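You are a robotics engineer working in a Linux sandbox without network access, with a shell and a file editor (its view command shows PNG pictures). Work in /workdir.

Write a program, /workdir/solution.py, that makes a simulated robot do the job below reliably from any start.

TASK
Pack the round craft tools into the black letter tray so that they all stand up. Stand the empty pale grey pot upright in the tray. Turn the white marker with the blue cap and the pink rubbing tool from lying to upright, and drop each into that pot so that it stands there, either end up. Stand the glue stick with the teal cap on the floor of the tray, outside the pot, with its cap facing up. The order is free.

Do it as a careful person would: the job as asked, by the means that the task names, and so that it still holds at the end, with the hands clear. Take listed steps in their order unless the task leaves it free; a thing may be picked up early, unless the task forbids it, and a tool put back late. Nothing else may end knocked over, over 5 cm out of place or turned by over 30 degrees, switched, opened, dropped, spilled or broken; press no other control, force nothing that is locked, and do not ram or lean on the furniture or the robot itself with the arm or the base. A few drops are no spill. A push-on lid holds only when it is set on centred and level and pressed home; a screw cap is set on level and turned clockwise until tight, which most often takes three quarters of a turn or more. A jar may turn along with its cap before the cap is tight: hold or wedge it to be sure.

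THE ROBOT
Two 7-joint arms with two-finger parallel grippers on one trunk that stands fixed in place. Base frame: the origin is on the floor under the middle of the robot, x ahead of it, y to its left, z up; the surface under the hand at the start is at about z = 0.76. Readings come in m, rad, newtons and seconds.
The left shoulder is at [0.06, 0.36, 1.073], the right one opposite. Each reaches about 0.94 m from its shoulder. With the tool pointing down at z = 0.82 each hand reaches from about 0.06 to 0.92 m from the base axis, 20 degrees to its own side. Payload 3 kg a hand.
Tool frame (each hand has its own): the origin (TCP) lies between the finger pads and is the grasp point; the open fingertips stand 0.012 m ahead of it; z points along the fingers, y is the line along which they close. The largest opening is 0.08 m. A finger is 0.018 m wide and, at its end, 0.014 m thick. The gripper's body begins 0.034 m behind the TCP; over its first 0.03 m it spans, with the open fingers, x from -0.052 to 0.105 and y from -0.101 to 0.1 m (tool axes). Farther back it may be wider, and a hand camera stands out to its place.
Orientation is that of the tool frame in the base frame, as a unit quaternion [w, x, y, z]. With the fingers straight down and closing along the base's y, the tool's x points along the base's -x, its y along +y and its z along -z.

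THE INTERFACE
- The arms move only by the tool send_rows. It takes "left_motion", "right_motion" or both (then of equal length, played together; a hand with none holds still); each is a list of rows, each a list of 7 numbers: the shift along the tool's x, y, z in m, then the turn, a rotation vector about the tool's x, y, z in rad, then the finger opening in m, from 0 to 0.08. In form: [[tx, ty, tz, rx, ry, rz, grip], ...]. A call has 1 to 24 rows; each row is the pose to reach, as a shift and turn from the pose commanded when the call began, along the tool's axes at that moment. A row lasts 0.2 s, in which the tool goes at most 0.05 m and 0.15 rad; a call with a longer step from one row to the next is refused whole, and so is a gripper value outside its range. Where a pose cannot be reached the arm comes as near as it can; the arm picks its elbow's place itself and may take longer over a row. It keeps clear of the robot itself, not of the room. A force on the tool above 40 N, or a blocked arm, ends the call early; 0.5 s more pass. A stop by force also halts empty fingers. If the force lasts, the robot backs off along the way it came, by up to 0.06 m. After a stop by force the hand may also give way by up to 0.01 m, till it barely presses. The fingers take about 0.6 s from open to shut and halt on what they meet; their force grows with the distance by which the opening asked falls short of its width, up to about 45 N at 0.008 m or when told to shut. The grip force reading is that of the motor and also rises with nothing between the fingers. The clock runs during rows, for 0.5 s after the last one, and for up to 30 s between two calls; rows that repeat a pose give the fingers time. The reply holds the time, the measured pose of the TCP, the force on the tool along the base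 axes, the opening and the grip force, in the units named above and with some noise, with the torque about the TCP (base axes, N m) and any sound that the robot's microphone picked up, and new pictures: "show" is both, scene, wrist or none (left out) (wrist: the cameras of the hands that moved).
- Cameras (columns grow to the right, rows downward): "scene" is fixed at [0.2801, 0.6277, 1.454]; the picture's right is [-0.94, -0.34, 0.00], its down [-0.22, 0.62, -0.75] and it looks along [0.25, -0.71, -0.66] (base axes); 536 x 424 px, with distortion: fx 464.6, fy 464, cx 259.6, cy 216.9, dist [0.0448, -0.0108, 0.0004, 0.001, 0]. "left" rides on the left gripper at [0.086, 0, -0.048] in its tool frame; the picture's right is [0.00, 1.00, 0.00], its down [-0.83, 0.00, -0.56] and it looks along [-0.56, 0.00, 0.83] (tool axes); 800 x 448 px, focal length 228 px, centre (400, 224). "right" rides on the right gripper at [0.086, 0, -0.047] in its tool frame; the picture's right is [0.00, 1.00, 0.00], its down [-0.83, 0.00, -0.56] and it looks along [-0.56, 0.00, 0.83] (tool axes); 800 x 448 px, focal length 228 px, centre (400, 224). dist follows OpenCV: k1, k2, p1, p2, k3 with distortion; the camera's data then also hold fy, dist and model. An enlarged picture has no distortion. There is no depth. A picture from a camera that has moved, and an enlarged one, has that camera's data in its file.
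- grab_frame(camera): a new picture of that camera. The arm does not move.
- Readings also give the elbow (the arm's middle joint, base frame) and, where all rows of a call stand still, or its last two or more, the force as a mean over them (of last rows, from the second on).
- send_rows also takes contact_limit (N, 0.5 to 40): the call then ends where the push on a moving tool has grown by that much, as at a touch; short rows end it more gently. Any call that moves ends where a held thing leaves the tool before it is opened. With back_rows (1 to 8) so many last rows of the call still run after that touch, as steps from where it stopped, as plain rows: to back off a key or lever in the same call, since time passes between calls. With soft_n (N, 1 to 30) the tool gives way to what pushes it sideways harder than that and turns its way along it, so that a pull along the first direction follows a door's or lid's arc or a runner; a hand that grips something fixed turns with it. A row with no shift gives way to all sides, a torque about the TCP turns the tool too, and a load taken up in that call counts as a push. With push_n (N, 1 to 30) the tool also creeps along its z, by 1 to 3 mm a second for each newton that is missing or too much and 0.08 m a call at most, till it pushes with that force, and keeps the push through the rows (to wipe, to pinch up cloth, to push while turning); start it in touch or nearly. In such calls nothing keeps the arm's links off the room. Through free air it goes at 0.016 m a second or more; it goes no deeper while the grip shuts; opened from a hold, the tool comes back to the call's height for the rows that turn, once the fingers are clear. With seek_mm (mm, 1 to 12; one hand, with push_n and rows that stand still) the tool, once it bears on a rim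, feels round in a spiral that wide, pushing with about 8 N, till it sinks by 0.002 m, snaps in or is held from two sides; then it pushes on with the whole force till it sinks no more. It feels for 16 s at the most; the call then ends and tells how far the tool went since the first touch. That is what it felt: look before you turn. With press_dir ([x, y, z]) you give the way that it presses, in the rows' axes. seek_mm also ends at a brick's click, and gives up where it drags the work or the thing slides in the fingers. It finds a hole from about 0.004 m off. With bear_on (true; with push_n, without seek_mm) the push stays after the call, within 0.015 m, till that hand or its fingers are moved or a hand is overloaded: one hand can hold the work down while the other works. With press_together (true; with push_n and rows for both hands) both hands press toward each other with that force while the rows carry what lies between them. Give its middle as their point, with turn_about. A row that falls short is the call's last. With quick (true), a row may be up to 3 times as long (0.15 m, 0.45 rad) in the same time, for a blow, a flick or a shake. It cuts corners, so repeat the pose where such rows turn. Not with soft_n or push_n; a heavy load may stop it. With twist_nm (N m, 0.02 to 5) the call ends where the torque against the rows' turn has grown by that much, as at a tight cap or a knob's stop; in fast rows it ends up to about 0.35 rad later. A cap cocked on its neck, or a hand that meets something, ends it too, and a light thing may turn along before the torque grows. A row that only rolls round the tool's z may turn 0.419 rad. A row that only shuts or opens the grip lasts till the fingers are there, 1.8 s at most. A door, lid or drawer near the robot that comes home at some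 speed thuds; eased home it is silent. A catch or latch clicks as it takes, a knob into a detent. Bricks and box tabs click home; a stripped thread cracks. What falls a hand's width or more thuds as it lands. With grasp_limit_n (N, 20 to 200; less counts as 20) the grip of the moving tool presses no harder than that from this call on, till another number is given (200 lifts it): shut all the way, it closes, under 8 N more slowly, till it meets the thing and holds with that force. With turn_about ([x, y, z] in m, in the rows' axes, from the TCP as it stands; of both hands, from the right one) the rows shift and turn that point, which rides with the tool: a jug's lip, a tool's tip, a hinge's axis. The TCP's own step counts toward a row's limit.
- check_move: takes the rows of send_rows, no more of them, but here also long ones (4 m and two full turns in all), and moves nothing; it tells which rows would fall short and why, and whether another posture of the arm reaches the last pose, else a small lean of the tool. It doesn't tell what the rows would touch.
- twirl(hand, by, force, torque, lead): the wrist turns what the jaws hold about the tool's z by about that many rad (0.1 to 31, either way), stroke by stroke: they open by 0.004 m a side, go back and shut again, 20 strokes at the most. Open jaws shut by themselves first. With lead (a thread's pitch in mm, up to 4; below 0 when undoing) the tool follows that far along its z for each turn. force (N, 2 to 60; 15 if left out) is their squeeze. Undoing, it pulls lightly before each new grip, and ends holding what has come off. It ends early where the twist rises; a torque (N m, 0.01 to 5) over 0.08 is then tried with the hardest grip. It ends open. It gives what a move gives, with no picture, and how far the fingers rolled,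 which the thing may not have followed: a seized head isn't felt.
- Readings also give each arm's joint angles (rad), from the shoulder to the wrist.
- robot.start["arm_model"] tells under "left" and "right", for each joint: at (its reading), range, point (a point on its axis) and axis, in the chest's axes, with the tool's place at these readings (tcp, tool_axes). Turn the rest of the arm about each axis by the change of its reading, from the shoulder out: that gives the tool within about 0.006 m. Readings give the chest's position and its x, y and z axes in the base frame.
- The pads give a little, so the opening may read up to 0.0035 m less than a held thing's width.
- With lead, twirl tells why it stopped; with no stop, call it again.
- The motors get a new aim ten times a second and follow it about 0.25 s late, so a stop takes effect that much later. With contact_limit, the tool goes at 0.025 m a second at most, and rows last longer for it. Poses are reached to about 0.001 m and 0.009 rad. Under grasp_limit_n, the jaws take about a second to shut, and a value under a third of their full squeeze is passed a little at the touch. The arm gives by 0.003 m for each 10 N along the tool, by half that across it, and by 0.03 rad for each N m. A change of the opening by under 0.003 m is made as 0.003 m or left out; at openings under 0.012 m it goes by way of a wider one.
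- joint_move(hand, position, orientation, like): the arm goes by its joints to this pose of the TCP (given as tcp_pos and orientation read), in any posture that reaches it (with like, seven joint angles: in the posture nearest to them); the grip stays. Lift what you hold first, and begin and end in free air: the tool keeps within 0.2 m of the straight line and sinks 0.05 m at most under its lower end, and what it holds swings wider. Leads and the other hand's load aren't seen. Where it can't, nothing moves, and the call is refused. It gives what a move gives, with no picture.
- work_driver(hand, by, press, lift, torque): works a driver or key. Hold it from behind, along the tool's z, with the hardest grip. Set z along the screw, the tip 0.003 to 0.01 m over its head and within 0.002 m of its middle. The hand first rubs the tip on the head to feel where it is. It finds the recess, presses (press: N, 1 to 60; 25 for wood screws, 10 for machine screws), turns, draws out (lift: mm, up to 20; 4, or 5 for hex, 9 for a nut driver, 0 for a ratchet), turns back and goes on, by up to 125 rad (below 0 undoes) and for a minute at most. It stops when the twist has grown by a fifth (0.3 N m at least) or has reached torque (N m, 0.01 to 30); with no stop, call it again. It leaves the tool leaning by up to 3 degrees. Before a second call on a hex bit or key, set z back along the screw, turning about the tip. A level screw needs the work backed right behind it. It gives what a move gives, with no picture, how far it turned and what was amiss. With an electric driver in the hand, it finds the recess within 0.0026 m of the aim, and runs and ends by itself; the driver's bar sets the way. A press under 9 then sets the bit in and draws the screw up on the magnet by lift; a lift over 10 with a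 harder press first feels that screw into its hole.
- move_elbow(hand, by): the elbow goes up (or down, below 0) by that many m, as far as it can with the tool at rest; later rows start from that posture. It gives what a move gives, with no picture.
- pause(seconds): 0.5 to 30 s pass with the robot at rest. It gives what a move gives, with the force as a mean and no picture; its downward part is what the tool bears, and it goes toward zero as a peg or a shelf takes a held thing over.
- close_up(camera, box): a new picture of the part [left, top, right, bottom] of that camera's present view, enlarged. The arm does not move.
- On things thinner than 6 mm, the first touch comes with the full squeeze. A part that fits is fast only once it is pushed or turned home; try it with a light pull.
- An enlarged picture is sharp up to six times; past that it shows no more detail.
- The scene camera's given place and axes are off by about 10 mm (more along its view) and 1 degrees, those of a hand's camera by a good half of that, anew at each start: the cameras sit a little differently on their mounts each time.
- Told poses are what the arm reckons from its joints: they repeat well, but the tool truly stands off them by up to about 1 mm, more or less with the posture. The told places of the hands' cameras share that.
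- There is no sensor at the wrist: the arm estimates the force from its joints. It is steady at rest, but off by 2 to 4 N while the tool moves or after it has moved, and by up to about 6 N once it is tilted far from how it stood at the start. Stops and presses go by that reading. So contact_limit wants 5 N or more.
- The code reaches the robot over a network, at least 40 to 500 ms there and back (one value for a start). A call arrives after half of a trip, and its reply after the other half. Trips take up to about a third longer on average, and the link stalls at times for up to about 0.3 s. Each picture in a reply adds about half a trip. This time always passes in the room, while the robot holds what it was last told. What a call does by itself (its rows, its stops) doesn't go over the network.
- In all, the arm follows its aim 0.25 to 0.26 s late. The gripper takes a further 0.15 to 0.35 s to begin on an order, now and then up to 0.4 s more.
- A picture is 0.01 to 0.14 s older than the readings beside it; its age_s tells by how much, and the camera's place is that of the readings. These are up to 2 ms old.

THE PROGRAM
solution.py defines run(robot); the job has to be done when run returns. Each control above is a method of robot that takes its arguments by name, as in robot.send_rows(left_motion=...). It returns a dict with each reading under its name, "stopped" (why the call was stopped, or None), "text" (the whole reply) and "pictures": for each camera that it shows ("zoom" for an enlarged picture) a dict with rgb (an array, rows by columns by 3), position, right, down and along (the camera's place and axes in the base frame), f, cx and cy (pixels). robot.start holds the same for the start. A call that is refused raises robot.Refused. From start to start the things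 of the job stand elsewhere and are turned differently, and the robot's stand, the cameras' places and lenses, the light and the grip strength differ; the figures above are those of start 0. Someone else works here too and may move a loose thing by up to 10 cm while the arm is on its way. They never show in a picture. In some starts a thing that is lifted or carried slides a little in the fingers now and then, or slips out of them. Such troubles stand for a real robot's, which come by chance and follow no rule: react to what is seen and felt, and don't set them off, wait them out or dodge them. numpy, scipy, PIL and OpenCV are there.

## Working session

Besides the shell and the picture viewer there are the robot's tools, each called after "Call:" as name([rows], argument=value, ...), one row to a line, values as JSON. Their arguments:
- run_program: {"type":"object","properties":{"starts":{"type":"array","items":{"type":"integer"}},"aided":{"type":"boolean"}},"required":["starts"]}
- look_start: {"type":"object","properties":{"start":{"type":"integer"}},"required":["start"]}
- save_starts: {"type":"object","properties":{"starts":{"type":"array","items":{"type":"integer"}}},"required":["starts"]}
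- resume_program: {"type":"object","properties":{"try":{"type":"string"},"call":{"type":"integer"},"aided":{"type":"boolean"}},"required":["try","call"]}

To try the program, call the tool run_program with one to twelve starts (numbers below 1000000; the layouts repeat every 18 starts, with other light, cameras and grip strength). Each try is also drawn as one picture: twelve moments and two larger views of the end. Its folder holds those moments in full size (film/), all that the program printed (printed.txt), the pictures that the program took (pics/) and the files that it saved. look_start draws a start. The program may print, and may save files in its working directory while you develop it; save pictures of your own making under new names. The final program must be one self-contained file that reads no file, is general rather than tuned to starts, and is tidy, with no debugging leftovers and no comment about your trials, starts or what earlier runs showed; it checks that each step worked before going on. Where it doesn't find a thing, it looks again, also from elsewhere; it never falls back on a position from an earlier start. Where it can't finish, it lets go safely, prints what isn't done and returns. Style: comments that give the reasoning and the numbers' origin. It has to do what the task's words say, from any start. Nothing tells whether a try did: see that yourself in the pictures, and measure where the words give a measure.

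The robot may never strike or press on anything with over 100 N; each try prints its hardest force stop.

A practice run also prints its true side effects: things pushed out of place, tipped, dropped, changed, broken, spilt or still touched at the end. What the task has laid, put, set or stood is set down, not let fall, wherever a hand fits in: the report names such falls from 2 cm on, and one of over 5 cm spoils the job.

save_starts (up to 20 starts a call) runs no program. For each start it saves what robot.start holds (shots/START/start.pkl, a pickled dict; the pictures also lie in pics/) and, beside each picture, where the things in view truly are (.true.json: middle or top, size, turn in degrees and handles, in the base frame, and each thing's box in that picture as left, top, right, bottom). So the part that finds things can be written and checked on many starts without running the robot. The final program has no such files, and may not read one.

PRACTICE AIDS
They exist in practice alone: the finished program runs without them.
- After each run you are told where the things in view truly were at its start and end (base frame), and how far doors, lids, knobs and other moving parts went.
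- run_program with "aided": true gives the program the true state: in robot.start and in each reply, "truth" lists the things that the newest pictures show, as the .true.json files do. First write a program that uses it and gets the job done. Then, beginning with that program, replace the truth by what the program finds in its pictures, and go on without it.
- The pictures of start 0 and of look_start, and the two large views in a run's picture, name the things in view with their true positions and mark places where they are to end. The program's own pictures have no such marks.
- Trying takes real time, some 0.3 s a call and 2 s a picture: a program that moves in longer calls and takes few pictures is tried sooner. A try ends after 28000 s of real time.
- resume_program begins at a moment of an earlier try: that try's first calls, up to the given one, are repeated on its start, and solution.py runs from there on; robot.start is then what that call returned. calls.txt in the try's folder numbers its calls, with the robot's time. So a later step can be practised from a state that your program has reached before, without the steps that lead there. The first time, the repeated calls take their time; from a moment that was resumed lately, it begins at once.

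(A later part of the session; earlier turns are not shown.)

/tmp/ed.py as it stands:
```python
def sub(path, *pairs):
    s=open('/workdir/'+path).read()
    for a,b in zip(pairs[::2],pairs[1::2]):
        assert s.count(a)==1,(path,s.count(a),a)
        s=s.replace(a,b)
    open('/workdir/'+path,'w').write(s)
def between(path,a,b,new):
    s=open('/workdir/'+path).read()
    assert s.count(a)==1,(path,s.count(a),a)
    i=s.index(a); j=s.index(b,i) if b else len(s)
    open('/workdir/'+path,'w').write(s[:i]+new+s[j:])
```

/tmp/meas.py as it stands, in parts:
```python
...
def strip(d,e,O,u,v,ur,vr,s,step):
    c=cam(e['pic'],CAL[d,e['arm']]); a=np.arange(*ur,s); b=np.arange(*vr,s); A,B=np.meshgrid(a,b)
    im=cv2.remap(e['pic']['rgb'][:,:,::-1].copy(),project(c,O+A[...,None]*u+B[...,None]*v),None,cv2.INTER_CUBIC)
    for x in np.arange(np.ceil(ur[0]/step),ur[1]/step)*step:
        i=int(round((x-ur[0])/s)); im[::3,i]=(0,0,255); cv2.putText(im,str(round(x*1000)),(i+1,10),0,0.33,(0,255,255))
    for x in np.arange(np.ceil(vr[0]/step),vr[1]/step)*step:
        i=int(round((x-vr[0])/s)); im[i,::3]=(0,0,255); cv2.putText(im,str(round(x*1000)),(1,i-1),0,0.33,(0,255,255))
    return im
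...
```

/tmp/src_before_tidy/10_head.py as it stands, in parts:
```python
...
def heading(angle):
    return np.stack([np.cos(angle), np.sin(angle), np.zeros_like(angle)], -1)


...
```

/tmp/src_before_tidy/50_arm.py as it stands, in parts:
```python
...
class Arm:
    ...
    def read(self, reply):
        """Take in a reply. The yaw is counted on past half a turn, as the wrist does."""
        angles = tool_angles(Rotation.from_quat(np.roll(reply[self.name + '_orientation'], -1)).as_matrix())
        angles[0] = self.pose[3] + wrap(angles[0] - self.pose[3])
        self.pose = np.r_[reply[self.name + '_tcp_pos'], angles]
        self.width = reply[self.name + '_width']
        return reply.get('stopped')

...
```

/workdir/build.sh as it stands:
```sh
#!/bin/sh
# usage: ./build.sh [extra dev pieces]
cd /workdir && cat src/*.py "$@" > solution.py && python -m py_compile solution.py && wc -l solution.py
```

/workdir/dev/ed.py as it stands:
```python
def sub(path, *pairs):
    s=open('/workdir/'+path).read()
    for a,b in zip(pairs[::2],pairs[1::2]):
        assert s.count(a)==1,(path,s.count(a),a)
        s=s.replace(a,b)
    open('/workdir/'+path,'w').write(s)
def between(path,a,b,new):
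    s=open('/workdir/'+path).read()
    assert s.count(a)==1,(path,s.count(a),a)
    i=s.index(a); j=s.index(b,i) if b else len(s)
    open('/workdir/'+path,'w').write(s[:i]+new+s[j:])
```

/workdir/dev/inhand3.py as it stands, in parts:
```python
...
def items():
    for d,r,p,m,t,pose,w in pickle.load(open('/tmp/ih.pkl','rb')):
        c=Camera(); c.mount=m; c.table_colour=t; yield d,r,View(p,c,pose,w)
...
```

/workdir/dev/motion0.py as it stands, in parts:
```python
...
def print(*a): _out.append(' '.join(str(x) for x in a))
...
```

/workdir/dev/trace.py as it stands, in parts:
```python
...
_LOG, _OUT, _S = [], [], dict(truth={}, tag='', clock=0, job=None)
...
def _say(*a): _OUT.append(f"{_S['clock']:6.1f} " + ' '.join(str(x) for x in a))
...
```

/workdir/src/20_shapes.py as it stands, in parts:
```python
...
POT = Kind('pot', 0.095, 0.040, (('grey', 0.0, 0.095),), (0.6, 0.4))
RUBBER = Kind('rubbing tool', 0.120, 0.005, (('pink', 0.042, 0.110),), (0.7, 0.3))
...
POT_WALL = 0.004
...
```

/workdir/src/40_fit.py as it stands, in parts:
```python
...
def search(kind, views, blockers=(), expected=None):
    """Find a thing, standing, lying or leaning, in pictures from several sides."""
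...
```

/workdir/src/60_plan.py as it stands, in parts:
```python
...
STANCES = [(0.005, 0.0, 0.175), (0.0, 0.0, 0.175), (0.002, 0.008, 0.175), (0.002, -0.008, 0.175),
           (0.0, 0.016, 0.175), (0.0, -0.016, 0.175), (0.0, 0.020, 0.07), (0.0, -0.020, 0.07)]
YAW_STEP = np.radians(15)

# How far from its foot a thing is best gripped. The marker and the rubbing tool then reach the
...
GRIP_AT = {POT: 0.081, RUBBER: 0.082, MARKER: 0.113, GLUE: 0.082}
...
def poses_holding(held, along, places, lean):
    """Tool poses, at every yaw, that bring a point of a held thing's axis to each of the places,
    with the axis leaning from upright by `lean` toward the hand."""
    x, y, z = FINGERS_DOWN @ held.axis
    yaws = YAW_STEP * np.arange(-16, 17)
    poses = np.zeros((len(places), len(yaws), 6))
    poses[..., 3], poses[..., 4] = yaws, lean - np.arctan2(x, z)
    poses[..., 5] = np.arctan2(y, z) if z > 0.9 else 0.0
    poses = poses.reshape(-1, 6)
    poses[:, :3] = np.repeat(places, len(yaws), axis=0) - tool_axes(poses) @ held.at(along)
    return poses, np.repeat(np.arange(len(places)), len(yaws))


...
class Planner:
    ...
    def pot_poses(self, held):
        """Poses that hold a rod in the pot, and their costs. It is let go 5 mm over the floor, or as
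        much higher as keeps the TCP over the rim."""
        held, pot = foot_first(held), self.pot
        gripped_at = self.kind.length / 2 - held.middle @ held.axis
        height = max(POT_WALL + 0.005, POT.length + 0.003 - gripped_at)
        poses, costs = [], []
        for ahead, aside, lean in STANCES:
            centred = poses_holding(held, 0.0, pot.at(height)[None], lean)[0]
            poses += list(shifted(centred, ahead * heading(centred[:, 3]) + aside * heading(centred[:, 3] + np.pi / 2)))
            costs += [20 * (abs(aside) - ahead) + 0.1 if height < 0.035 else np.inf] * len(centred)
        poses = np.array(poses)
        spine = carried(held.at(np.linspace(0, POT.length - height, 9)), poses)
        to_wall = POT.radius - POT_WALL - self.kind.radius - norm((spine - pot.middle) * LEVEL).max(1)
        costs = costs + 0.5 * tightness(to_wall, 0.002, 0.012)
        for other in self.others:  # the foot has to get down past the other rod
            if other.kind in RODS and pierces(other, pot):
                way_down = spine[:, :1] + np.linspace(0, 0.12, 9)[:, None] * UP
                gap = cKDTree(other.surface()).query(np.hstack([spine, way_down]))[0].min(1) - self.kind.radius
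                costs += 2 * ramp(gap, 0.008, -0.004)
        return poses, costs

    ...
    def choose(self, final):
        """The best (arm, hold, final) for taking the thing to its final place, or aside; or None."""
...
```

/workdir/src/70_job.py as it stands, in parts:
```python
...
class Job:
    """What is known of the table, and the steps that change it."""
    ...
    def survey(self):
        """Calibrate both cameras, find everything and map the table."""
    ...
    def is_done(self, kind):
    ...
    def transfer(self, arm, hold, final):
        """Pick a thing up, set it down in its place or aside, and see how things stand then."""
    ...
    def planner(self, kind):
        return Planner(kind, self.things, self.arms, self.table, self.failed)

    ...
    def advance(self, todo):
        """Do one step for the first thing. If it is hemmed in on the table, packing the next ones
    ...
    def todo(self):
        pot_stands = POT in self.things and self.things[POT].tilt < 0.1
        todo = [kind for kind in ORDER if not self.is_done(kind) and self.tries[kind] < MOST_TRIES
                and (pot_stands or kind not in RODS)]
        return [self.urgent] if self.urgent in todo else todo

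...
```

```bash
cd /workdir && cat > /tmp/e.py <<'E'
exec(open('dev/ed.py').read())
sub('src/60_plan.py','''height = max(POT_WALL + 0.005, POT.length + 0.003 - gripped_at)''','''height = max(POT_WALL + 0.004, POT.length - DEEPEST - gripped_at)''',
'YAW_STEP = np.radians(15)\n','DEEPEST = 0.005\nYAW_STEP = np.radians(15)\n',
'by `lean` toward the hand.','by `lean`, away from the hand.')
E
python /tmp/e.py; cat > dev/cycle.py <<'E'


# ---- development: release the rubbing tool again and again, two ways
_ro = release_opening
def _pack(self):
    global DEEPEST, release_opening
    self.survey(); res = []
    for n in range(10):
        new = (n + int(self.robot.start['pictures']['scene']['position'][0] * 1e4)) % 2
        DEEPEST = 0.005 if new else -0.003
        STANCES[:] = [(0.003, 0.0, 0.16) if new else (0.005, 0.0, 0.175)]
        release_opening = (lambda k: 0.018 if k is RUBBER else _ro(k)) if new else _ro
        GRIP_AT[RUBBER] = 0.082; self.tries[RUBBER] = 12; self.failed.clear()
        while (todo := [k for k in self.todo() if k in (POT, RUBBER)]): self.advance(todo)
        if not self.is_done(RUBBER): break
        T = _S['truth']; o = np.array(T['burnisher']['centre']) - T['brush pot']['centre']; y = [e[5][3] for e in _LOG if e[2] == 'deliver'][-1]
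        res.append('%s(%d,%d)' % ('AB'[new], round(o @ heading(y) * 1000), round(o @ heading(y + np.pi / 2) * 1000))); _say('RESULT', res[-1])
        if n == 9: break
        for g in (0.102, 0.106, 0.098):
            GRIP_AT[RUBBER] = g
            if self.is_done(RUBBER) and (c := self.planner(RUBBER).choose(final=False)): self.transfer(*c)
        if self.is_done(RUBBER): break
    print(*res)
Job.pack = _pack
E
./build.sh dev/trace.py dev/cycle.py
```

```text
1769 solution.py
```

Call:
run_program(starts=[124,142,160,106,120,138,102,136], aided=true)

```text
start 124: the program ran to its end; ended at 1415 s after 800 calls; force stops 5, the hardest at 61 N; side effects: brush pot tipped; glue stick tipped; picture: runs/019_start124/film.png
truly, at the start (base frame, m): brush pot middle [0.629, 0.143, 0.807], turned 140.0 degrees; tray top [0.524, -0.311, 0.764], turned 179.0 degrees; marker pen middle [0.53, 0.4, 0.769], turned -56.0 degrees; burnisher middle [0.819, 0.128, 0.772], turned -140.0 degrees; glue stick middle [0.544, 0.063, 0.808], turned 86.0 degrees; letter tray middle [0.524, -0.311, 0.792], turned 179.0 degrees
truly, at the end (base frame, m): brush pot middle [0.535, -0.263, 0.803], turned -139.0 degrees; tray top [0.524, -0.314, 0.764], turned 179.0 degrees; marker pen middle [0.53, 0.4, 0.769], turned -56.0 degrees; burnisher middle [0.546, -0.284, 0.773], turned -55.0 degrees; glue stick middle [0.574, 0.121, 0.773], turned 150.0 degrees
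truly, parts that move: glue gun trigger slides from 0 (shut) to 12 (open) mm: -0 at the start, -0 to -0 on the way, -0 at the end; glue gun switch slides from 0 (shut) to 8 (open) mm: 0 at the start, 0 to 0 on the way, 0 at the end; loaded glue stick slides from 0 (shut) to 50 (open) mm: 0 at the start, 0 to 0 on the way, 0 at the end
B(18,7) A(20,-9) B(24,-1) A(18,-5)
Not standing in place: pot, rubbing tool, marker, glue stick.
tries [20, 12, 0, 0] cpu 241 lean [87, 90]

start 142: the program ran to its end; ended at 347 s after 157 calls; force stops 0; side effects: none; picture: runs/019_start142/film.png
truly, at the start (base frame, m): brush pot middle [0.629, 0.143, 0.807], turned 140.0 degrees; tray top [0.524, -0.311, 0.764], turned 179.0 degrees; marker pen middle [0.53, 0.4, 0.769], turned -56.0 degrees; burnisher middle [0.819, 0.128, 0.772], turned -140.0 degrees; glue stick middle [0.544, 0.063, 0.808], turned 86.0 degrees; small leaf transfer middle [0.832, -0.144, 0.76], its own corners [[0.796, -0.138, 0.76], [0.819, -0.155, 0.76], [0.846, -0.154, 0.76], [0.868, -0.136, 0.76]], 100% lying open; letter tray middle [0.524, -0.311, 0.792], turned 179.0 degrees; glue gun switch middle [0.735, -0.39, 0.792], slid to 0.0 (shut 0.0, open 0.008); glue gun trigger middle [0.77, -0.358, 0.775], slid to -0.0 (shut 0.0, open 0.012); hot glue gun middle [0.77, -0.355, 0.775], turned -90.0 degrees; large leaf transfer middle [0.886, -0.165, 0.76], its own corners [[0.869, -0.14, 0.76], [0.854, -0.165, 0.76], [0.901, -0.192, 0.76], [0.921, -0.166, 0.76]], 100% lying open; silicone glue mat middle [0.775, -0.37, 0.761], turned -88.0 degrees; loaded glue stick middle [0.735, -0.423, 0.776], slid to 0.0 (shut 0.0, open 0.05); framed sign middle [0.85, 0.05, 0.767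], turned -90.0 degrees; wooden heart middle [0.922, -0.251, 0.762], turned -70.0 degrees; white backing board middle [0.783, 0.318, 0.761], turned -77.0 degrees
truly, at the end (base frame, m): brush pot middle [0.483, -0.199, 0.816], turned 175.0 degrees; tray top [0.524, -0.311, 0.764], turned 179.0 degrees; marker pen middle [0.53, 0.4, 0.769], turned -56.0 degrees; burnisher middle [0.488, -0.2, 0.819], turned -59.0 degrees; glue stick middle [0.544, 0.063, 0.808], turned 86.0 degrees
truly, parts that move: glue gun switch slides from 0 (shut) to 8 (open) mm: 0 at the start, 0 to 0 on the way, 0 at the end; glue gun trigger slides from 0 (shut) to 12 (open) mm: -0 at the start, -0 to -0 on the way, -0 at the end; loaded glue stick slides from 0 (shut) to 50 (open) mm: 0 at the start, 0 to 0 on the way, 0 at the end
B(16,1)
Not standing in place: pot, marker, glue stick.
tries [1, 13, 0, 0] cpu 47 lean [35, 89]

start 160: the program ran to its end; ended at 242 s after 129 calls; force stops 0; side effects: none; picture: runs/019_start160/film.png
truly, at the start (base frame, m): brush pot middle [0.629, 0.143, 0.807], turned 140.0 degrees; tray top [0.524, -0.311, 0.764], turned 179.0 degrees; marker pen middle [0.53, 0.4, 0.769], turned -56.0 degrees; burnisher middle [0.819, 0.128, 0.772], turned -140.0 degrees; glue stick middle [0.544, 0.063, 0.808], turned 86.0 degrees; small leaf transfer middle [0.832, -0.144, 0.76], its own corners [[0.796, -0.139, 0.76], [0.819, -0.155, 0.76], [0.846, -0.154, 0.76], [0.868, -0.136, 0.76]], 100% lying open; glue gun switch middle [0.735, -0.39, 0.792], slid to 0.0 (shut 0.0, open 0.008); glue gun trigger middle [0.77, -0.358, 0.775], slid to -0.0 (shut 0.0, open 0.012); letter tray middle [0.524, -0.311, 0.792], turned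 179.0 degrees; hot glue gun middle [0.77, -0.355, 0.775], turned -90.0 degrees; large leaf transfer middle [0.886, -0.165, 0.76], its own corners [[0.869, -0.14, 0.76], [0.854, -0.165, 0.76], [0.901, -0.192, 0.76], [0.92, -0.167, 0.76]], 100% lying open; silicone glue mat middle [0.775, -0.37, 0.761], turned -88.0 degrees
truly, at the end (base frame, m): brush pot middle [0.528, -0.228, 0.811], turned 167.0 degrees; tray top [0.524, -0.311, 0.764], turned 179.0 degrees; marker pen middle [0.53, 0.4, 0.769], turned -56.0 degrees; burnisher middle [0.521, -0.224, 0.813], turned 102.0 degrees; glue stick middle [0.544, 0.063, 0.808], turned 86.0 degrees
truly, parts that move: glue gun switch slides from 0 (shut) to 8 (open) mm: 0 at the start, 0 to 0 on the way, 0 at the end; glue gun trigger slides from 0 (shut) to 12 (open) mm: -0 at the start, -0 to -0 on the way, -0 at the end; loaded glue stick slides from 0 (shut) to 50 (open) mm: 0 at the start, 0 to 0 on the way, 0 at the end
A(20,6)
Not standing in place: marker, glue stick.
tries [2, 13, 0, 0] cpu 45 lean [33, 90]

start 106: the program ran to its end; ended at 234 s after 131 calls; force stops 0; side effects: none; picture: runs/019_start106/film.png
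truly, at the start (base frame, m): brush pot middle [0.629, 0.143, 0.807], turned 140.0 degrees; tray top [0.524, -0.311, 0.764], turned 179.0 degrees; marker pen middle [0.53, 0.4, 0.769], turned -56.0 degrees; burnisher middle [0.819, 0.128, 0.772], turned -140.0 degrees; glue stick middle [0.544, 0.063, 0.808], turned 86.0 degrees; letter tray middle [0.524, -0.311, 0.792], turned 179.0 degrees; glue gun switch middle [0.735, -0.39, 0.792], slid to 0.0 (shut 0.0, open 0.008); glue gun trigger middle [0.77, -0.358, 0.775], slid to -0.0 (shut 0.0, open 0.012); hot glue gun middle [0.77, -0.355, 0.775], turned -90.0 degrees; loaded glue stick middle [0.735, -0.423, 0.776], slid to 0.0 (shut 0.0, open 0.05); silicone glue mat middle [0.775, -0.37, 0.761], turned -88.0 degrees; small leaf transfer middle [0.832, -0.144, 0.76], its own corners [[0.796, -0.139, 0.76], [0.819, -0.155, 0.76], [0.846, -0.154, 0.76], [0.868, -0.136, 0.76]], 100% lying open; large leaf transfer middle [0.886, -0.165, 0.76], its own corners [[0.869, -0.14, 0.76], [0.854, -0.165, 0.76], [0.901, -0.192, 0.76], [0.92, -0.167, 0.76]], 100% lying open; wooden heart middle [0.922, -0.251, 0.762], turned -70.0 degrees
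truly, at the end (base frame, m): brush pot middle [0.515, -0.241, 0.811], turned 137.0 degrees; tray top [0.524, -0.311, 0.764], turned 179.0 degrees; marker pen middle [0.53, 0.4, 0.769], turned -56.0 degrees; burnisher middle [0.509, -0.243, 0.813], turned -139.0 degrees; glue stick middle [0.544, 0.063, 0.808], turned 86.0 degrees
truly, parts that move: glue gun switch slides from 0 (shut) to 8 (open) mm: 0 at the start, 0 to 0 on the way, 0 at the end; glue gun trigger slides from 0 (shut) to 12 (open) mm: -0 at the start, -0 to -0 on the way, -0 at the end; loaded glue stick slides from 0 (shut) to 50 (open) mm: 0 at the start, 0 to 0 on the way, 0 at the end
B(23,6)
Not standing in place: marker, glue stick.
tries [2, 13, 0, 0] cpu 45 lean [33, 90]

start 120: the program ran to its end; ended at 383 s after 207 calls; force stops 0; side effects: brush pot tipped; picture: runs/019_start120/film.png
truly, at the start (base frame, m): brush pot middle [0.551, 0.157, 0.807], turned 32.0 degrees; tray top [0.522, -0.381, 0.764], turned -178.0 degrees; marker pen middle [0.445, 0.32, 0.769], turned 67.0 degrees; burnisher middle [0.819, 0.078, 0.772], turned -140.0 degrees; glue stick middle [0.416, 0.066, 0.808], turned 23.0 degrees; white backing board middle [0.783, 0.268, 0.761], turned -77.0 degrees; letter tray middle [0.522, -0.381, 0.792], turned -178.0 degrees; spent backing paper middle [0.812, 0.234, 0.763], its own corners [[0.784, 0.248, 0.763], [0.782, 0.222, 0.763], [0.84, 0.225, 0.763], [0.842, 0.241, 0.763]], 100% lying open
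truly, at the end (base frame, m): brush pot middle [0.647, -0.028, 0.799], turned 35.0 degrees; tray top [0.522, -0.381, 0.764], turned -178.0 degrees; marker pen middle [0.445, 0.32, 0.769], turned 67.0 degrees; burnisher middle [0.638, -0.008, 0.769], turned 113.0 degrees; glue stick middle [0.416, 0.066, 0.808], turned 23.0 degrees
truly, parts that move: glue gun switch slides from 0 (shut) to 8 (open) mm: 0 at the start, 0 to 0 on the way, 0 at the end; glue gun trigger slides from 0 (shut) to 12 (open) mm: -0 at the start, -0 to -0 on the way, -0 at the end; loaded glue stick slides from 0 (shut) to 50 (open) mm: 0 at the start, 0 to 0 on the way, 0 at the end
A(22,7)
Not standing in place: rubbing tool, marker, glue stick.
tries [1, 24, 0, 0] cpu 51 lean [90]

start 138: the program ran to its end; ended at 292 s after 157 calls; force stops 0; side effects: none; picture: runs/019_start138/film.png
truly, at the start (base frame, m): brush pot middle [0.551, 0.157, 0.807], turned 32.0 degrees; tray top [0.522, -0.381, 0.764], turned -178.0 degrees; marker pen middle [0.445, 0.32, 0.769], turned 67.0 degrees; burnisher middle [0.819, 0.078, 0.772], turned -140.0 degrees; glue stick middle [0.416, 0.066, 0.808], turned 23.0 degrees; letter tray middle [0.522, -0.381, 0.792], turned -178.0 degrees; white backing board middle [0.783, 0.268, 0.761], turned -77.0 degrees; spent backing paper middle [0.812, 0.234, 0.763], its own corners [[0.784, 0.248, 0.763], [0.782, 0.222, 0.763], [0.84, 0.225, 0.763], [0.842, 0.241, 0.763]], 100% lying open; glue gun switch middle [0.735, -0.44, 0.792], slid to 0.0 (shut 0.0, open 0.008); printout middle [0.851, 0.304, 0.763], its own corners [[0.791, 0.379, 0.763], [0.794, 0.227, 0.763], [0.91, 0.229, 0.763], [0.907, 0.381, 0.761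]], 100% lying open; hot glue gun middle [0.77, -0.405, 0.775], turned -90.0 degrees; glue gun trigger middle [0.77, -0.408, 0.775], slid to -0.0 (shut 0.0, open 0.012); bare wood plaque middle [0.76, 0.47, 0.766], turned -87.0 degrees
truly, at the end (base frame, m): brush pot middle [0.53, -0.309, 0.811], turned 107.0 degrees; tray top [0.522, -0.381, 0.764], turned -178.0 degrees; marker pen middle [0.445, 0.32, 0.769], turned 67.0 degrees; burnisher middle [0.53, -0.312, 0.818], turned 32.0 degrees; glue stick middle [0.416, 0.066, 0.808], turned 23.0 degrees
truly, parts that move: glue gun switch slides from 0 (shut) to 8 (open) mm: 0 at the start, 0 to 0 on the way, 0 at the end; glue gun trigger slides from 0 (shut) to 12 (open) mm: -0 at the start, -0 to -0 on the way, -0 at the end; loaded glue stick slides from 0 (shut) to 50 (open) mm: 0 at the start, 0 to 0 on the way, 0 at the end
B(21,7) A(-3,-2)
Not standing in place: marker, glue stick.
tries [1, 13, 0, 0] cpu 44 lean [34, 90]

start 102: the program ran to its end; ended at 212 s after 116 calls; force stops 0; side effects: none; picture: runs/019_start102/film.png
truly, at the start (base frame, m): brush pot middle [0.551, 0.157, 0.807], turned 32.0 degrees; tray top [0.522, -0.381, 0.764], turned -178.0 degrees; marker pen middle [0.445, 0.32, 0.769], turned 67.0 degrees; burnisher middle [0.819, 0.078, 0.772], turned -140.0 degrees; glue stick middle [0.416, 0.066, 0.808], turned 23.0 degrees; letter tray middle [0.522, -0.381, 0.792], turned -178.0 degrees; glue gun switch middle [0.735, -0.44, 0.792], slid to 0.0 (shut 0.0, open 0.008); glue gun trigger middle [0.77, -0.408, 0.775], slid to -0.0 (shut 0.0, open 0.012); hot glue gun middle [0.77, -0.405, 0.775], turned -90.0 degrees; small leaf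 transfer middle [0.832, -0.194, 0.76], its own corners [[0.796, -0.188, 0.76], [0.819, -0.205, 0.76], [0.846, -0.204, 0.76], [0.868, -0.186, 0.76]], 100% lying open; silicone glue mat middle [0.775, -0.42, 0.761], turned -88.0 degrees; loaded glue stick middle [0.735, -0.473, 0.776], slid to 0.0 (shut 0.0, open 0.05); large leaf transfer middle [0.886, -0.215, 0.76], its own corners [[0.869, -0.19, 0.76], [0.854, -0.215, 0.76], [0.901, -0.242, 0.76], [0.921, -0.216, 0.76]], 100% lying open; white backing board middle [0.783, 0.268, 0.761], turned -77.0 degrees; wooden heart middle [0.922, -0.301, 0.762], turned -70.0 degrees
truly, at the end (base frame, m): brush pot middle [0.555, -0.293, 0.811], turned 28.0 degrees; tray top [0.522, -0.381, 0.764], turned -178.0 degrees; marker pen middle [0.445, 0.32, 0.769], turned 67.0 degrees; burnisher middle [0.55, -0.297, 0.814], turned -90.0 degrees; glue stick middle [0.416, 0.066, 0.808], turned 23.0 degrees
truly, parts that move: glue gun switch slides from 0 (shut) to 8 (open) mm: 0 at the start, 0 to 0 on the way, 0 at the end; glue gun trigger slides from 0 (shut) to 12 (open) mm: -0 at the start, -0 to -0 on the way, -0 at the end; loaded glue stick slides from 0 (shut) to 50 (open) mm: 0 at the start, 0 to 0 on the way, 0 at the end
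B(25,4)
Not standing in place: marker, glue stick.
tries [1, 13, 0, 0] cpu 39 lean [27, 90]

start 136: the program ran to its end; ended at 512 s after 284 calls; force stops 0; side effects: brush pot tipped; picture: runs/019_start136/film.png
truly, at the start (base frame, m): brush pot middle [0.442, 0.016, 0.807], turned -3.0 degrees; tray top [0.45, -0.269, 0.764], turned 8.0 degrees; marker pen middle [0.463, 0.132, 0.769], turned -8.0 degrees; burnisher middle [0.769, 0.078, 0.772], turned -140.0 degrees; glue stick middle [0.366, 0.057, 0.808], turned 60.0 degrees; letter tray middle [0.45, -0.269, 0.792], turned 8.0 degrees; white backing board middle [0.733, 0.268, 0.761], turned -77.0 degrees; glue gun switch middle [0.685, -0.44, 0.792], slid to 0.0 (shut 0.0, open 0.008); spent backing paper middle [0.762, 0.234, 0.763], its own corners [[0.734, 0.248, 0.763], [0.732, 0.222, 0.763], [0.79, 0.225, 0.763], [0.792, 0.241, 0.763]], 100% lying open; glue gun trigger middle [0.72, -0.408, 0.775], slid to -0.0 (shut 0.0, open 0.012)
truly, at the end (base frame, m): brush pot middle [0.544, 0.219, 0.8], turned 53.0 degrees; tray top [0.45, -0.269, 0.764], turned 8.0 degrees; burnisher middle [0.505, 0.252, 0.769], turned 149.0 degrees; old wood plaque middle [0.7, 0.665, 0.766], turned -94.0 degrees
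truly, parts that move: glue gun switch slides from 0 (shut) to 8 (open) mm: 0 at the start, 0 to 0 on the way, 0 at the end; glue gun trigger slides from 0 (shut) to 12 (open) mm: -0 at the start, -0 to -0 on the way, -0 at the end; loaded glue stick slides from 0 (shut) to 50 (open) mm: 0 at the start, 0 to 0 on the way, 0 at the end
The robot refused a move: row 1 steps farther than a row can; nothing moved
Not standing in place: rubbing tool, marker, glue stick.
tries [2, 16, 0, 0] cpu 76 lean [90, 90]
```

```bash
cd /workdir && for r in 106 120; do echo == $r; sed -n '/RESULT/,$p' runs/019_start$r/out.txt | sed 's/  */ /g; s/array//; s/stopped in row//' | cut -c1-165 | head -17; done; echo == 136; tail -12 runs/019_start136/out.txt | sed 's/  */ /g; s/array//' | cut -c1-200
```

```text
== 106
 186.7 RESULT B(23,6)
 186.7 ASIDE rubbing tool 1.2 s ('right', ([ 0.486, -0.267, 0.864, 2.949, -0.81 , -0.47 ]), 0.034, 0.52)
 198.9 #35 track rub [ 0.495 -0.257 0.824] tilt 19 yaw -132 sc 0.52 ERR [2 5 0] tilt 87 z [0.763, 0.885] was 0.42/0.50
 202.7 #36 track rub [ 0.495 -0.257 0.824] tilt 19 yaw -132 sc 0.52 ERR [2 5 0] tilt 87 z [0.763, 0.885] was 0.18/0.29
 205.0 #37 track rub [ 0.495 -0.257 0.824] tilt 19 yaw -132 sc 0.52 ERR [2 5 0] tilt 87 z [0.763, 0.885] was 0.00/0.00
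 212.7 grip 0.0162 None
 213.9 PICK FAILED
 227.4 #41 search pot [ 0.514 -0.241 0.81 ] tilt 0 yaw 0 sc 0.72 ERR [-1 0 -1] tilt 0 z [0.764, 0.859] seen 2
 227.4 #41 search rub [ 0.512 -0.238 0.814] tilt 40 yaw -139 sc 0.65 ERR [3 5 1] tilt 86 z [0.759, 0.868] seen 4
 227.4 #41 potsearch rub [ 0.509 -0.24 0.814] tilt 33 yaw -138 sc 0.60 ERR [0 3 1] tilt 86 z [0.759, 0.868] seen 4
 227.4 done: ['pot', 'rub']
 227.4 ASIDE rubbing tool 0.5 s None
 227.4 ASIDE rubbing tool 0.5 s None
== 120
 174.1 RESULT A(22,7)
 174.1 ASIDE rubbing tool 1.4 s ('right', ([ 0.497, -0.35 , 0.867, 3.045, -0.871, -0.463]), 0.034, 0.51)
 185.9 #28 track rub [ 0.505 -0.337 0.826] tilt 17 yaw -109 sc 0.40 ERR [0 5 1] tilt 75 z [0.765, 0.885] was 0.14/0.49
 189.8 #29 track rub [ 0.505 -0.337 0.826] tilt 17 yaw -109 sc 0.40 ERR [0 5 1] tilt 75 z [0.765, 0.885] was 0.18/0.29
 192.4 #30 track rub [ 0.505 -0.337 0.826] tilt 17 yaw -109 sc 0.40 ERR [0 5 1] tilt 75 z [0.765, 0.885] was 0.04/0.19
 200.1 grip 0.0145 None
 201.5 #31 inhand d [0. 0. 0.] 0.0 rub [ 0.505 -0.337 0.855] tilt 17 yaw -115 sc 0.02 ERR [-9 0 -1] tilt 72 z [0.797, 0.915]
 201.5 carry 31 top 0.984 goal [0.585 0.005 0.765 2.356 0.646 0. ]
 210.5 #32 inhand d [2. 0. 2.] 0.0 rub [ 0.617 -0.027 0.805] tilt 90 yaw 135 sc 0.10 ERR [-4 -6 -6] tilt 93 z [0.798, 0.824]
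 213.5 STOP  6 (right hand): the force on the tool changed by as muc short by [ 0. -0. 0.012 -0.008 0.005 -0.006] {'step': 0.005, 'contact_limit': 6} [-4.1, 2.6, 0.2
 217.4 STOP  5 (right hand): the force on the tool changed by as muc short by [ 0. 0. 0.021 0.001 0.001 -0.001] {'step': 0.0015, 'contact_limit': 8} [-5.8, 2.8, 0.0]
 217.4 lower True 10.6
 217.4 DELIVER aside True
 235.5 #36 search rub [0.617 0.02 0.82 ] tilt 167 yaw 100 sc 0.30 ERR [-21 28 51] tilt 179 z [0.764, 0.775] seen 3
 235.5 #36 potsearch rub [ 0.493 -0.321 0.828] tilt 19 yaw -147 sc 0.06 ERR [-145 -313 59] tilt 179 z [0.764, 0.775] seen 0
 235.5 done: ['pot']
 240.8 REFUSED right [0.784 0.006 1.006] it found no way there; nothing moved
== 136
 466.1 #78 track rub [ 0.472 -0.256 0.825] tilt 16 yaw -155 sc 0.58 ERR [ 5 -4 0] tilt 105 z [0.765, 0.886] was 0.24/0.29
 468.5 #79 track rub [ 0.472 -0.256 0.825] tilt 16 yaw -155 sc 0.58 ERR [ 5 -4 0] tilt 105 z [0.765, 0.886] was 0.00/0.03
 476.2 grip 0.0148 None
 477.6 #80 inhand d [-1. -0. -1.] 0.0 rub [ 0.472 -0.257 0.856] tilt 15 yaw -155 sc 0.03 ERR [ 2 -8 0] tilt 107 z [0.796, 0.916]
 477.6 carry 48 top 0.982 goal [0.484 0.335 0.765 3.142 0.646 0. ]
 490.4 #81 inhand d [5. 0. 3.] 0.0 rub [0.531 0.335 0.806] tilt 90 yaw -180 sc 0.10 ERR [ 5 -3 1] tilt 89 z [0.784, 0.826]
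 493.1 STOP stopped in row 5 (right hand): the force on the tool changed by as muc short by [ 0.001 0.001 0.018 -0.012 0.008 -0.01 ] {'step': 0.005, 'contact_limit': 6} [0.6, 0.4, 3.2] 
 495.2 STOP stopped in row 4 (right hand): the force on the tool changed by as muc short by [ 0.001 0.001 0.018 -0.011 0.01 -0.014] {'step': 0.005, 'contact_limit': 9} [1.3, 1.0, 3.3] 
 496.9 lower False 41.6
 496.9 carry 50 top 0.805 goal [ 0.473 0.32 0.765 -1.047 0.646 0. ]
 504.9 STOP stopped in row 6 (right hand): the force on the tool changed by as muc short by [-0.002 -0. 0.035 -0.003 0.003 -0.005] {'step': 0.003, 'contact_limit': 6} [1.1, 1.1, 3.6] 
 508.0 STOP fell short short by [ 0. -0.001 -0.023 0.006 -0.001 0. ] {'step': 0.04} [-0.7, 0.6, 1.9] [1.251, 1.281, -0.614, 0.367, -0.01, 1.819, -1.192]
```

```bash
cd /workdir && python - <<'E'
import glob,re,collections
R=collections.defaultdict(list)
for f in glob.glob('runs/01[0-7]_*/out.txt'):
    for l in open(f):
        if m:=re.search(r'(CHOOSE|ASIDE|NUDGE) (\w+)',l): k=m.group(2) if m.group(1)!='NUDGE' else 'n'
        if m:=re.search(r' grip ([\d.]+)',l): R[k].append(round(float(m.group(1))*1000))
for k,v in R.items(): print(k,sorted(collections.Counter(v).items()))
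E
grep -h RESULT runs/019_start136/out.txt | tr '\n' ' '; python dev/brief.py runs/019_start124 | awk '/RESULT/{n++} n>=4' | grep -v -E "search|track|inhand" | cut -c1-150 | head -42
```

```text
pot [(0, 2), (4, 12), (5, 35), (6, 35)]
rubbing [(0, 4), (9, 3), (10, 113), (11, 1)]
marker [(0, 6), (14, 1), (15, 3), (16, 47), (17, 9), (18, 2), (19, 26), (20, 15)]
glue [(0, 7), (23, 1), (24, 80)]
n [(0, 54)]
 189.9 RESULT A(20,6)  449.4 RESULT B(22,-4)  732.7 RESULT A(18,-5)
 732.7 ASIDE rubbing tool 1.5 s ('right', ([.512, -.305, .867, 2.718, -.888, -.384]), .034, .43)
 758.2 grip .0148 None
 768.7 STOP stopped in row 15 (right hand): the force on the tool passed its limit short by [.036 -.08 .052 -.024 -.299 -.108] {'step': .035} [-10.0, 
 770.3 STOP stopped in row 3 (right hand): the force on the tool passed its limit short by [.044 -.081 .052 -.031 -.335 -.116] {'step': .035} [-4.5, .
 771.9 STOP stopped in row 3 (right hand): the force on the tool passed its limit short by [.048 -.077 .051 -.037 -.34 -.13] {'step': .035} [-3.0, .0,
 773.5 STOP stopped in row 3 (right hand): the force on the tool passed its limit short by [.05 -.073 .049 -.043 -.333 -.139] {'step': .035} [-3.9, -.
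 789.3 lower True -9.3
 805.3 CHOOSE pot ('right', ([.519, -.334, .805, -.884, .745, -.]), .029, .18)
 818.3 STOP stopped in row 5 (right hand): the force on the tool changed by as muc short by [.001 -.001 .01 .002 .003 .009] {'step': .02, 'contact_lim
 818.3 PICK FAILED
 829.0 NUDGE pot ('left', ([.478, -.306, .806, -2.454, . , .]), ([.049, .041, -.]), np.False_)
 874.9 CHOOSE pot ('right', ([.566, -.179, .803, 2.292, .839, .]), .029, .18)
 888.4 STOP stopped in row 5 (right hand): the force on the tool changed by as muc short by [.001 .001 .013 -.012 .001 -.009] {'step': .02, 'contact_l
 888.4 PICK FAILED
 900.8 NUDGE pot ('left', ([.61 , -.206, .807, .716, . , .]), ([-.048, -.042, -.]), np.False_)
 943.9 ASIDE pot 7.9 s ('right', ([.523, -.217, .796, 2.431, .738, .237]), .029, .42)
 964.6 STOP stopped in row 5 (right hand): the force on the tool changed by as muc short by [. .001 .015 .004 -.002 .004] {'step': .02, 'contact_limit
 964.6 PICK FAILED
 975.5 CHOOSE pot ('right', ([.523, -.333, .806, -.864, .705, -.]), .029, .18)
 987.5 STOP stopped in row 5 (right hand): the force on the tool changed by as muc short by [.001 -. .01 .004 -.003 .01] {'step': .02, 'contact_limit'
 987.5 PICK FAILED
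 999.7 NUDGE pot ('left', ([.566, -.244, .808, .709, . , .]), ([-.033, -.029, -.]), np.False_)
1045.2 NUDGE pot ('right', ([.461, -.339, .809, .69 , .3 , .]), ([.049, .041, -.]), np.False_)
1066.2 STOP stopped in row 8 (right hand): the force on the tool changed by as muc short by [-.03 -.025 . . . .] {'step': .004, 'contact_limit': 8} [-
1076.5 CHOOSE pot ('right', ([.512, -.342, .805, -.872, .735, .]), .029, .18)
1085.9 STOP stopped in row 5 (right hand): the force on the tool changed by as muc short by [.001 -.001 .011 .005 -.002 .012] {'step': .02, 'contact_l
1085.9 PICK FAILED
1097.3 ASIDE pot 6.9 s ('right', ([.568, -.294, .818, -.55 , .677, .454]), .029, .63)
1116.6 STOP stopped in row 4 (right hand): the force on the tool changed by as muc short by [.001 -. .038 -.002 .007 -.003] {'step': .005, 'contact_li
1116.6 PICK FAILED
1128.1 ASIDE pot 6.5 s ('right', ([.568, -.295, .82 , -.58 , .634, .437]), .029, .62)
1146.8 STOP stopped in row 4 (right hand): the force on the tool changed by as muc short by [. -.001 .035 -.004 -.005 -.003] {'step': .005, 'contact_l
1146.8 PICK FAILED
1159.3 ASIDE pot 6.4 s ('right', ([.564, -.291, .818, -.526, .768, .495]), .029, .49)
1178.0 STOP stopped in row 5 (right hand): the force on the tool changed by as muc short by [.001 -. .004 -.01 .001 -.011] {'step': .02, 'contact_limi
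1178.0 PICK FAILED
1188.9 NUDGE pot ('left', ([.505, -.285, .856, -2.462, . , .]), ([.022, .018, -.]), np.True_)
1236.2 ASIDE pot 7.1 s ('right', ([.527, -.216, .796, -3.865, .739, .237]), .029, .42)
1255.5 STOP stopped in row 5 (right hand): the force on the tool changed by as muc short by [. . .015 .008 .002 .007] {'step': .02, 'contact_limit': 1
1255.5 PICK FAILED
1269.8 NUDGE pot ('right', ([.573, -.241, .811, .697, .3 , .]), ([-.049, -.041, -.]), np.False_)
```

```bash
cd /workdir && python - <<'E'
import glob,re,collections
n=collections.Counter(); s=collections.Counter()
for f in sorted(glob.glob('runs/0[01][0-9]_*/out.txt')):
    L=open(f).read().split('\n'); out=[]
    for i,l in enumerate(L):
        if m:=re.search(r'(CHOOSE|ASIDE) (\w+)',l): k=m.group(2)
        if re.search(r' grip 0.0[0-2]\d',l) and 'runs/019' not in f: n[k]+=1
        if 'left the tool' in l and 'runs/019' not in f:
            s[k]+=1
            if k=='pot': print(f[5:-8],'pot slip', [re.sub(' +',' ',x)[:75] for x in L[i:i+8] if 'search pot' in x][:1])
        if (m:=re.search(r'(CHOOSE|ASIDE) pot.*array\(\[([^\]]*)\]',l)) and abs(float(m.group(2).split(',')[4]))>.3:
            out.append(next((re.sub(' +',' ',x)[7:22] for x in L[i+1:i+9] if ' grip ' in x or 'FAILED' in x),'?').strip())
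    if out: print(f[5:-8],out)
print(n,s)
E
```

```text
Traceback (most recent call last):
  File "<stdin>", line 9, in <module>
NameError: name 'k' is not defined
```

```bash
cd /workdir && cat > /tmp/t.py <<'E'
import glob,re,collections
n=collections.Counter(); s=collections.Counter()
for f in sorted(glob.glob('runs/0[01][0-9]_*/out.txt')):
    L=open(f).read().split('\n'); out=[]; k='?'
    for i,l in enumerate(L):
        if m:=re.search(r'(CHOOSE|ASIDE) (\w+)',l): k=m.group(2)
        if re.search(r' grip 0.0[0-2]\d',l) and 'runs/019' not in f: n[k]+=1
        if 'left the tool' in l and 'runs/019' not in f:
            s[k]+=1
            if k=='pot': print(f[5:-8],'pot slip', [re.sub(' +',' ',x)[:65] for x in L[i:i+8] if 'search pot' in x][:1])
        if (m:=re.search(r'(CHOOSE|ASIDE) pot.*array\(\[([^\]]*)\]',l)) and abs(float(m.group(2).split(',')[4]))>.3:
            out.append(next((re.sub(' +',' ',x)[7:22] for x in L[i+1:i+9] if ' grip ' in x or 'FAILED' in x),'?').strip())
    if out and '019' not in f: print(f[5:-8],out)
print(n,s)
E
python /tmp/t.py
```

```text
012_start60 pot slip [' 122.8 #23 search pot [ 0.498 -0.044 0.807] tilt 0 yaw 0 sc 0.70 ']
013_start82 pot slip [' 92.0 #17 search pot [ 0.44 -0.075 0.807] tilt 0 yaw 0 sc 0.71 ER']
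Counter({'marker': 148, 'rubbing': 140, 'pot': 123, 'glue': 112}) Counter({'marker': 42, 'glue': 15, 'rubbing': 14, '?': 7, 'pot': 2})
```

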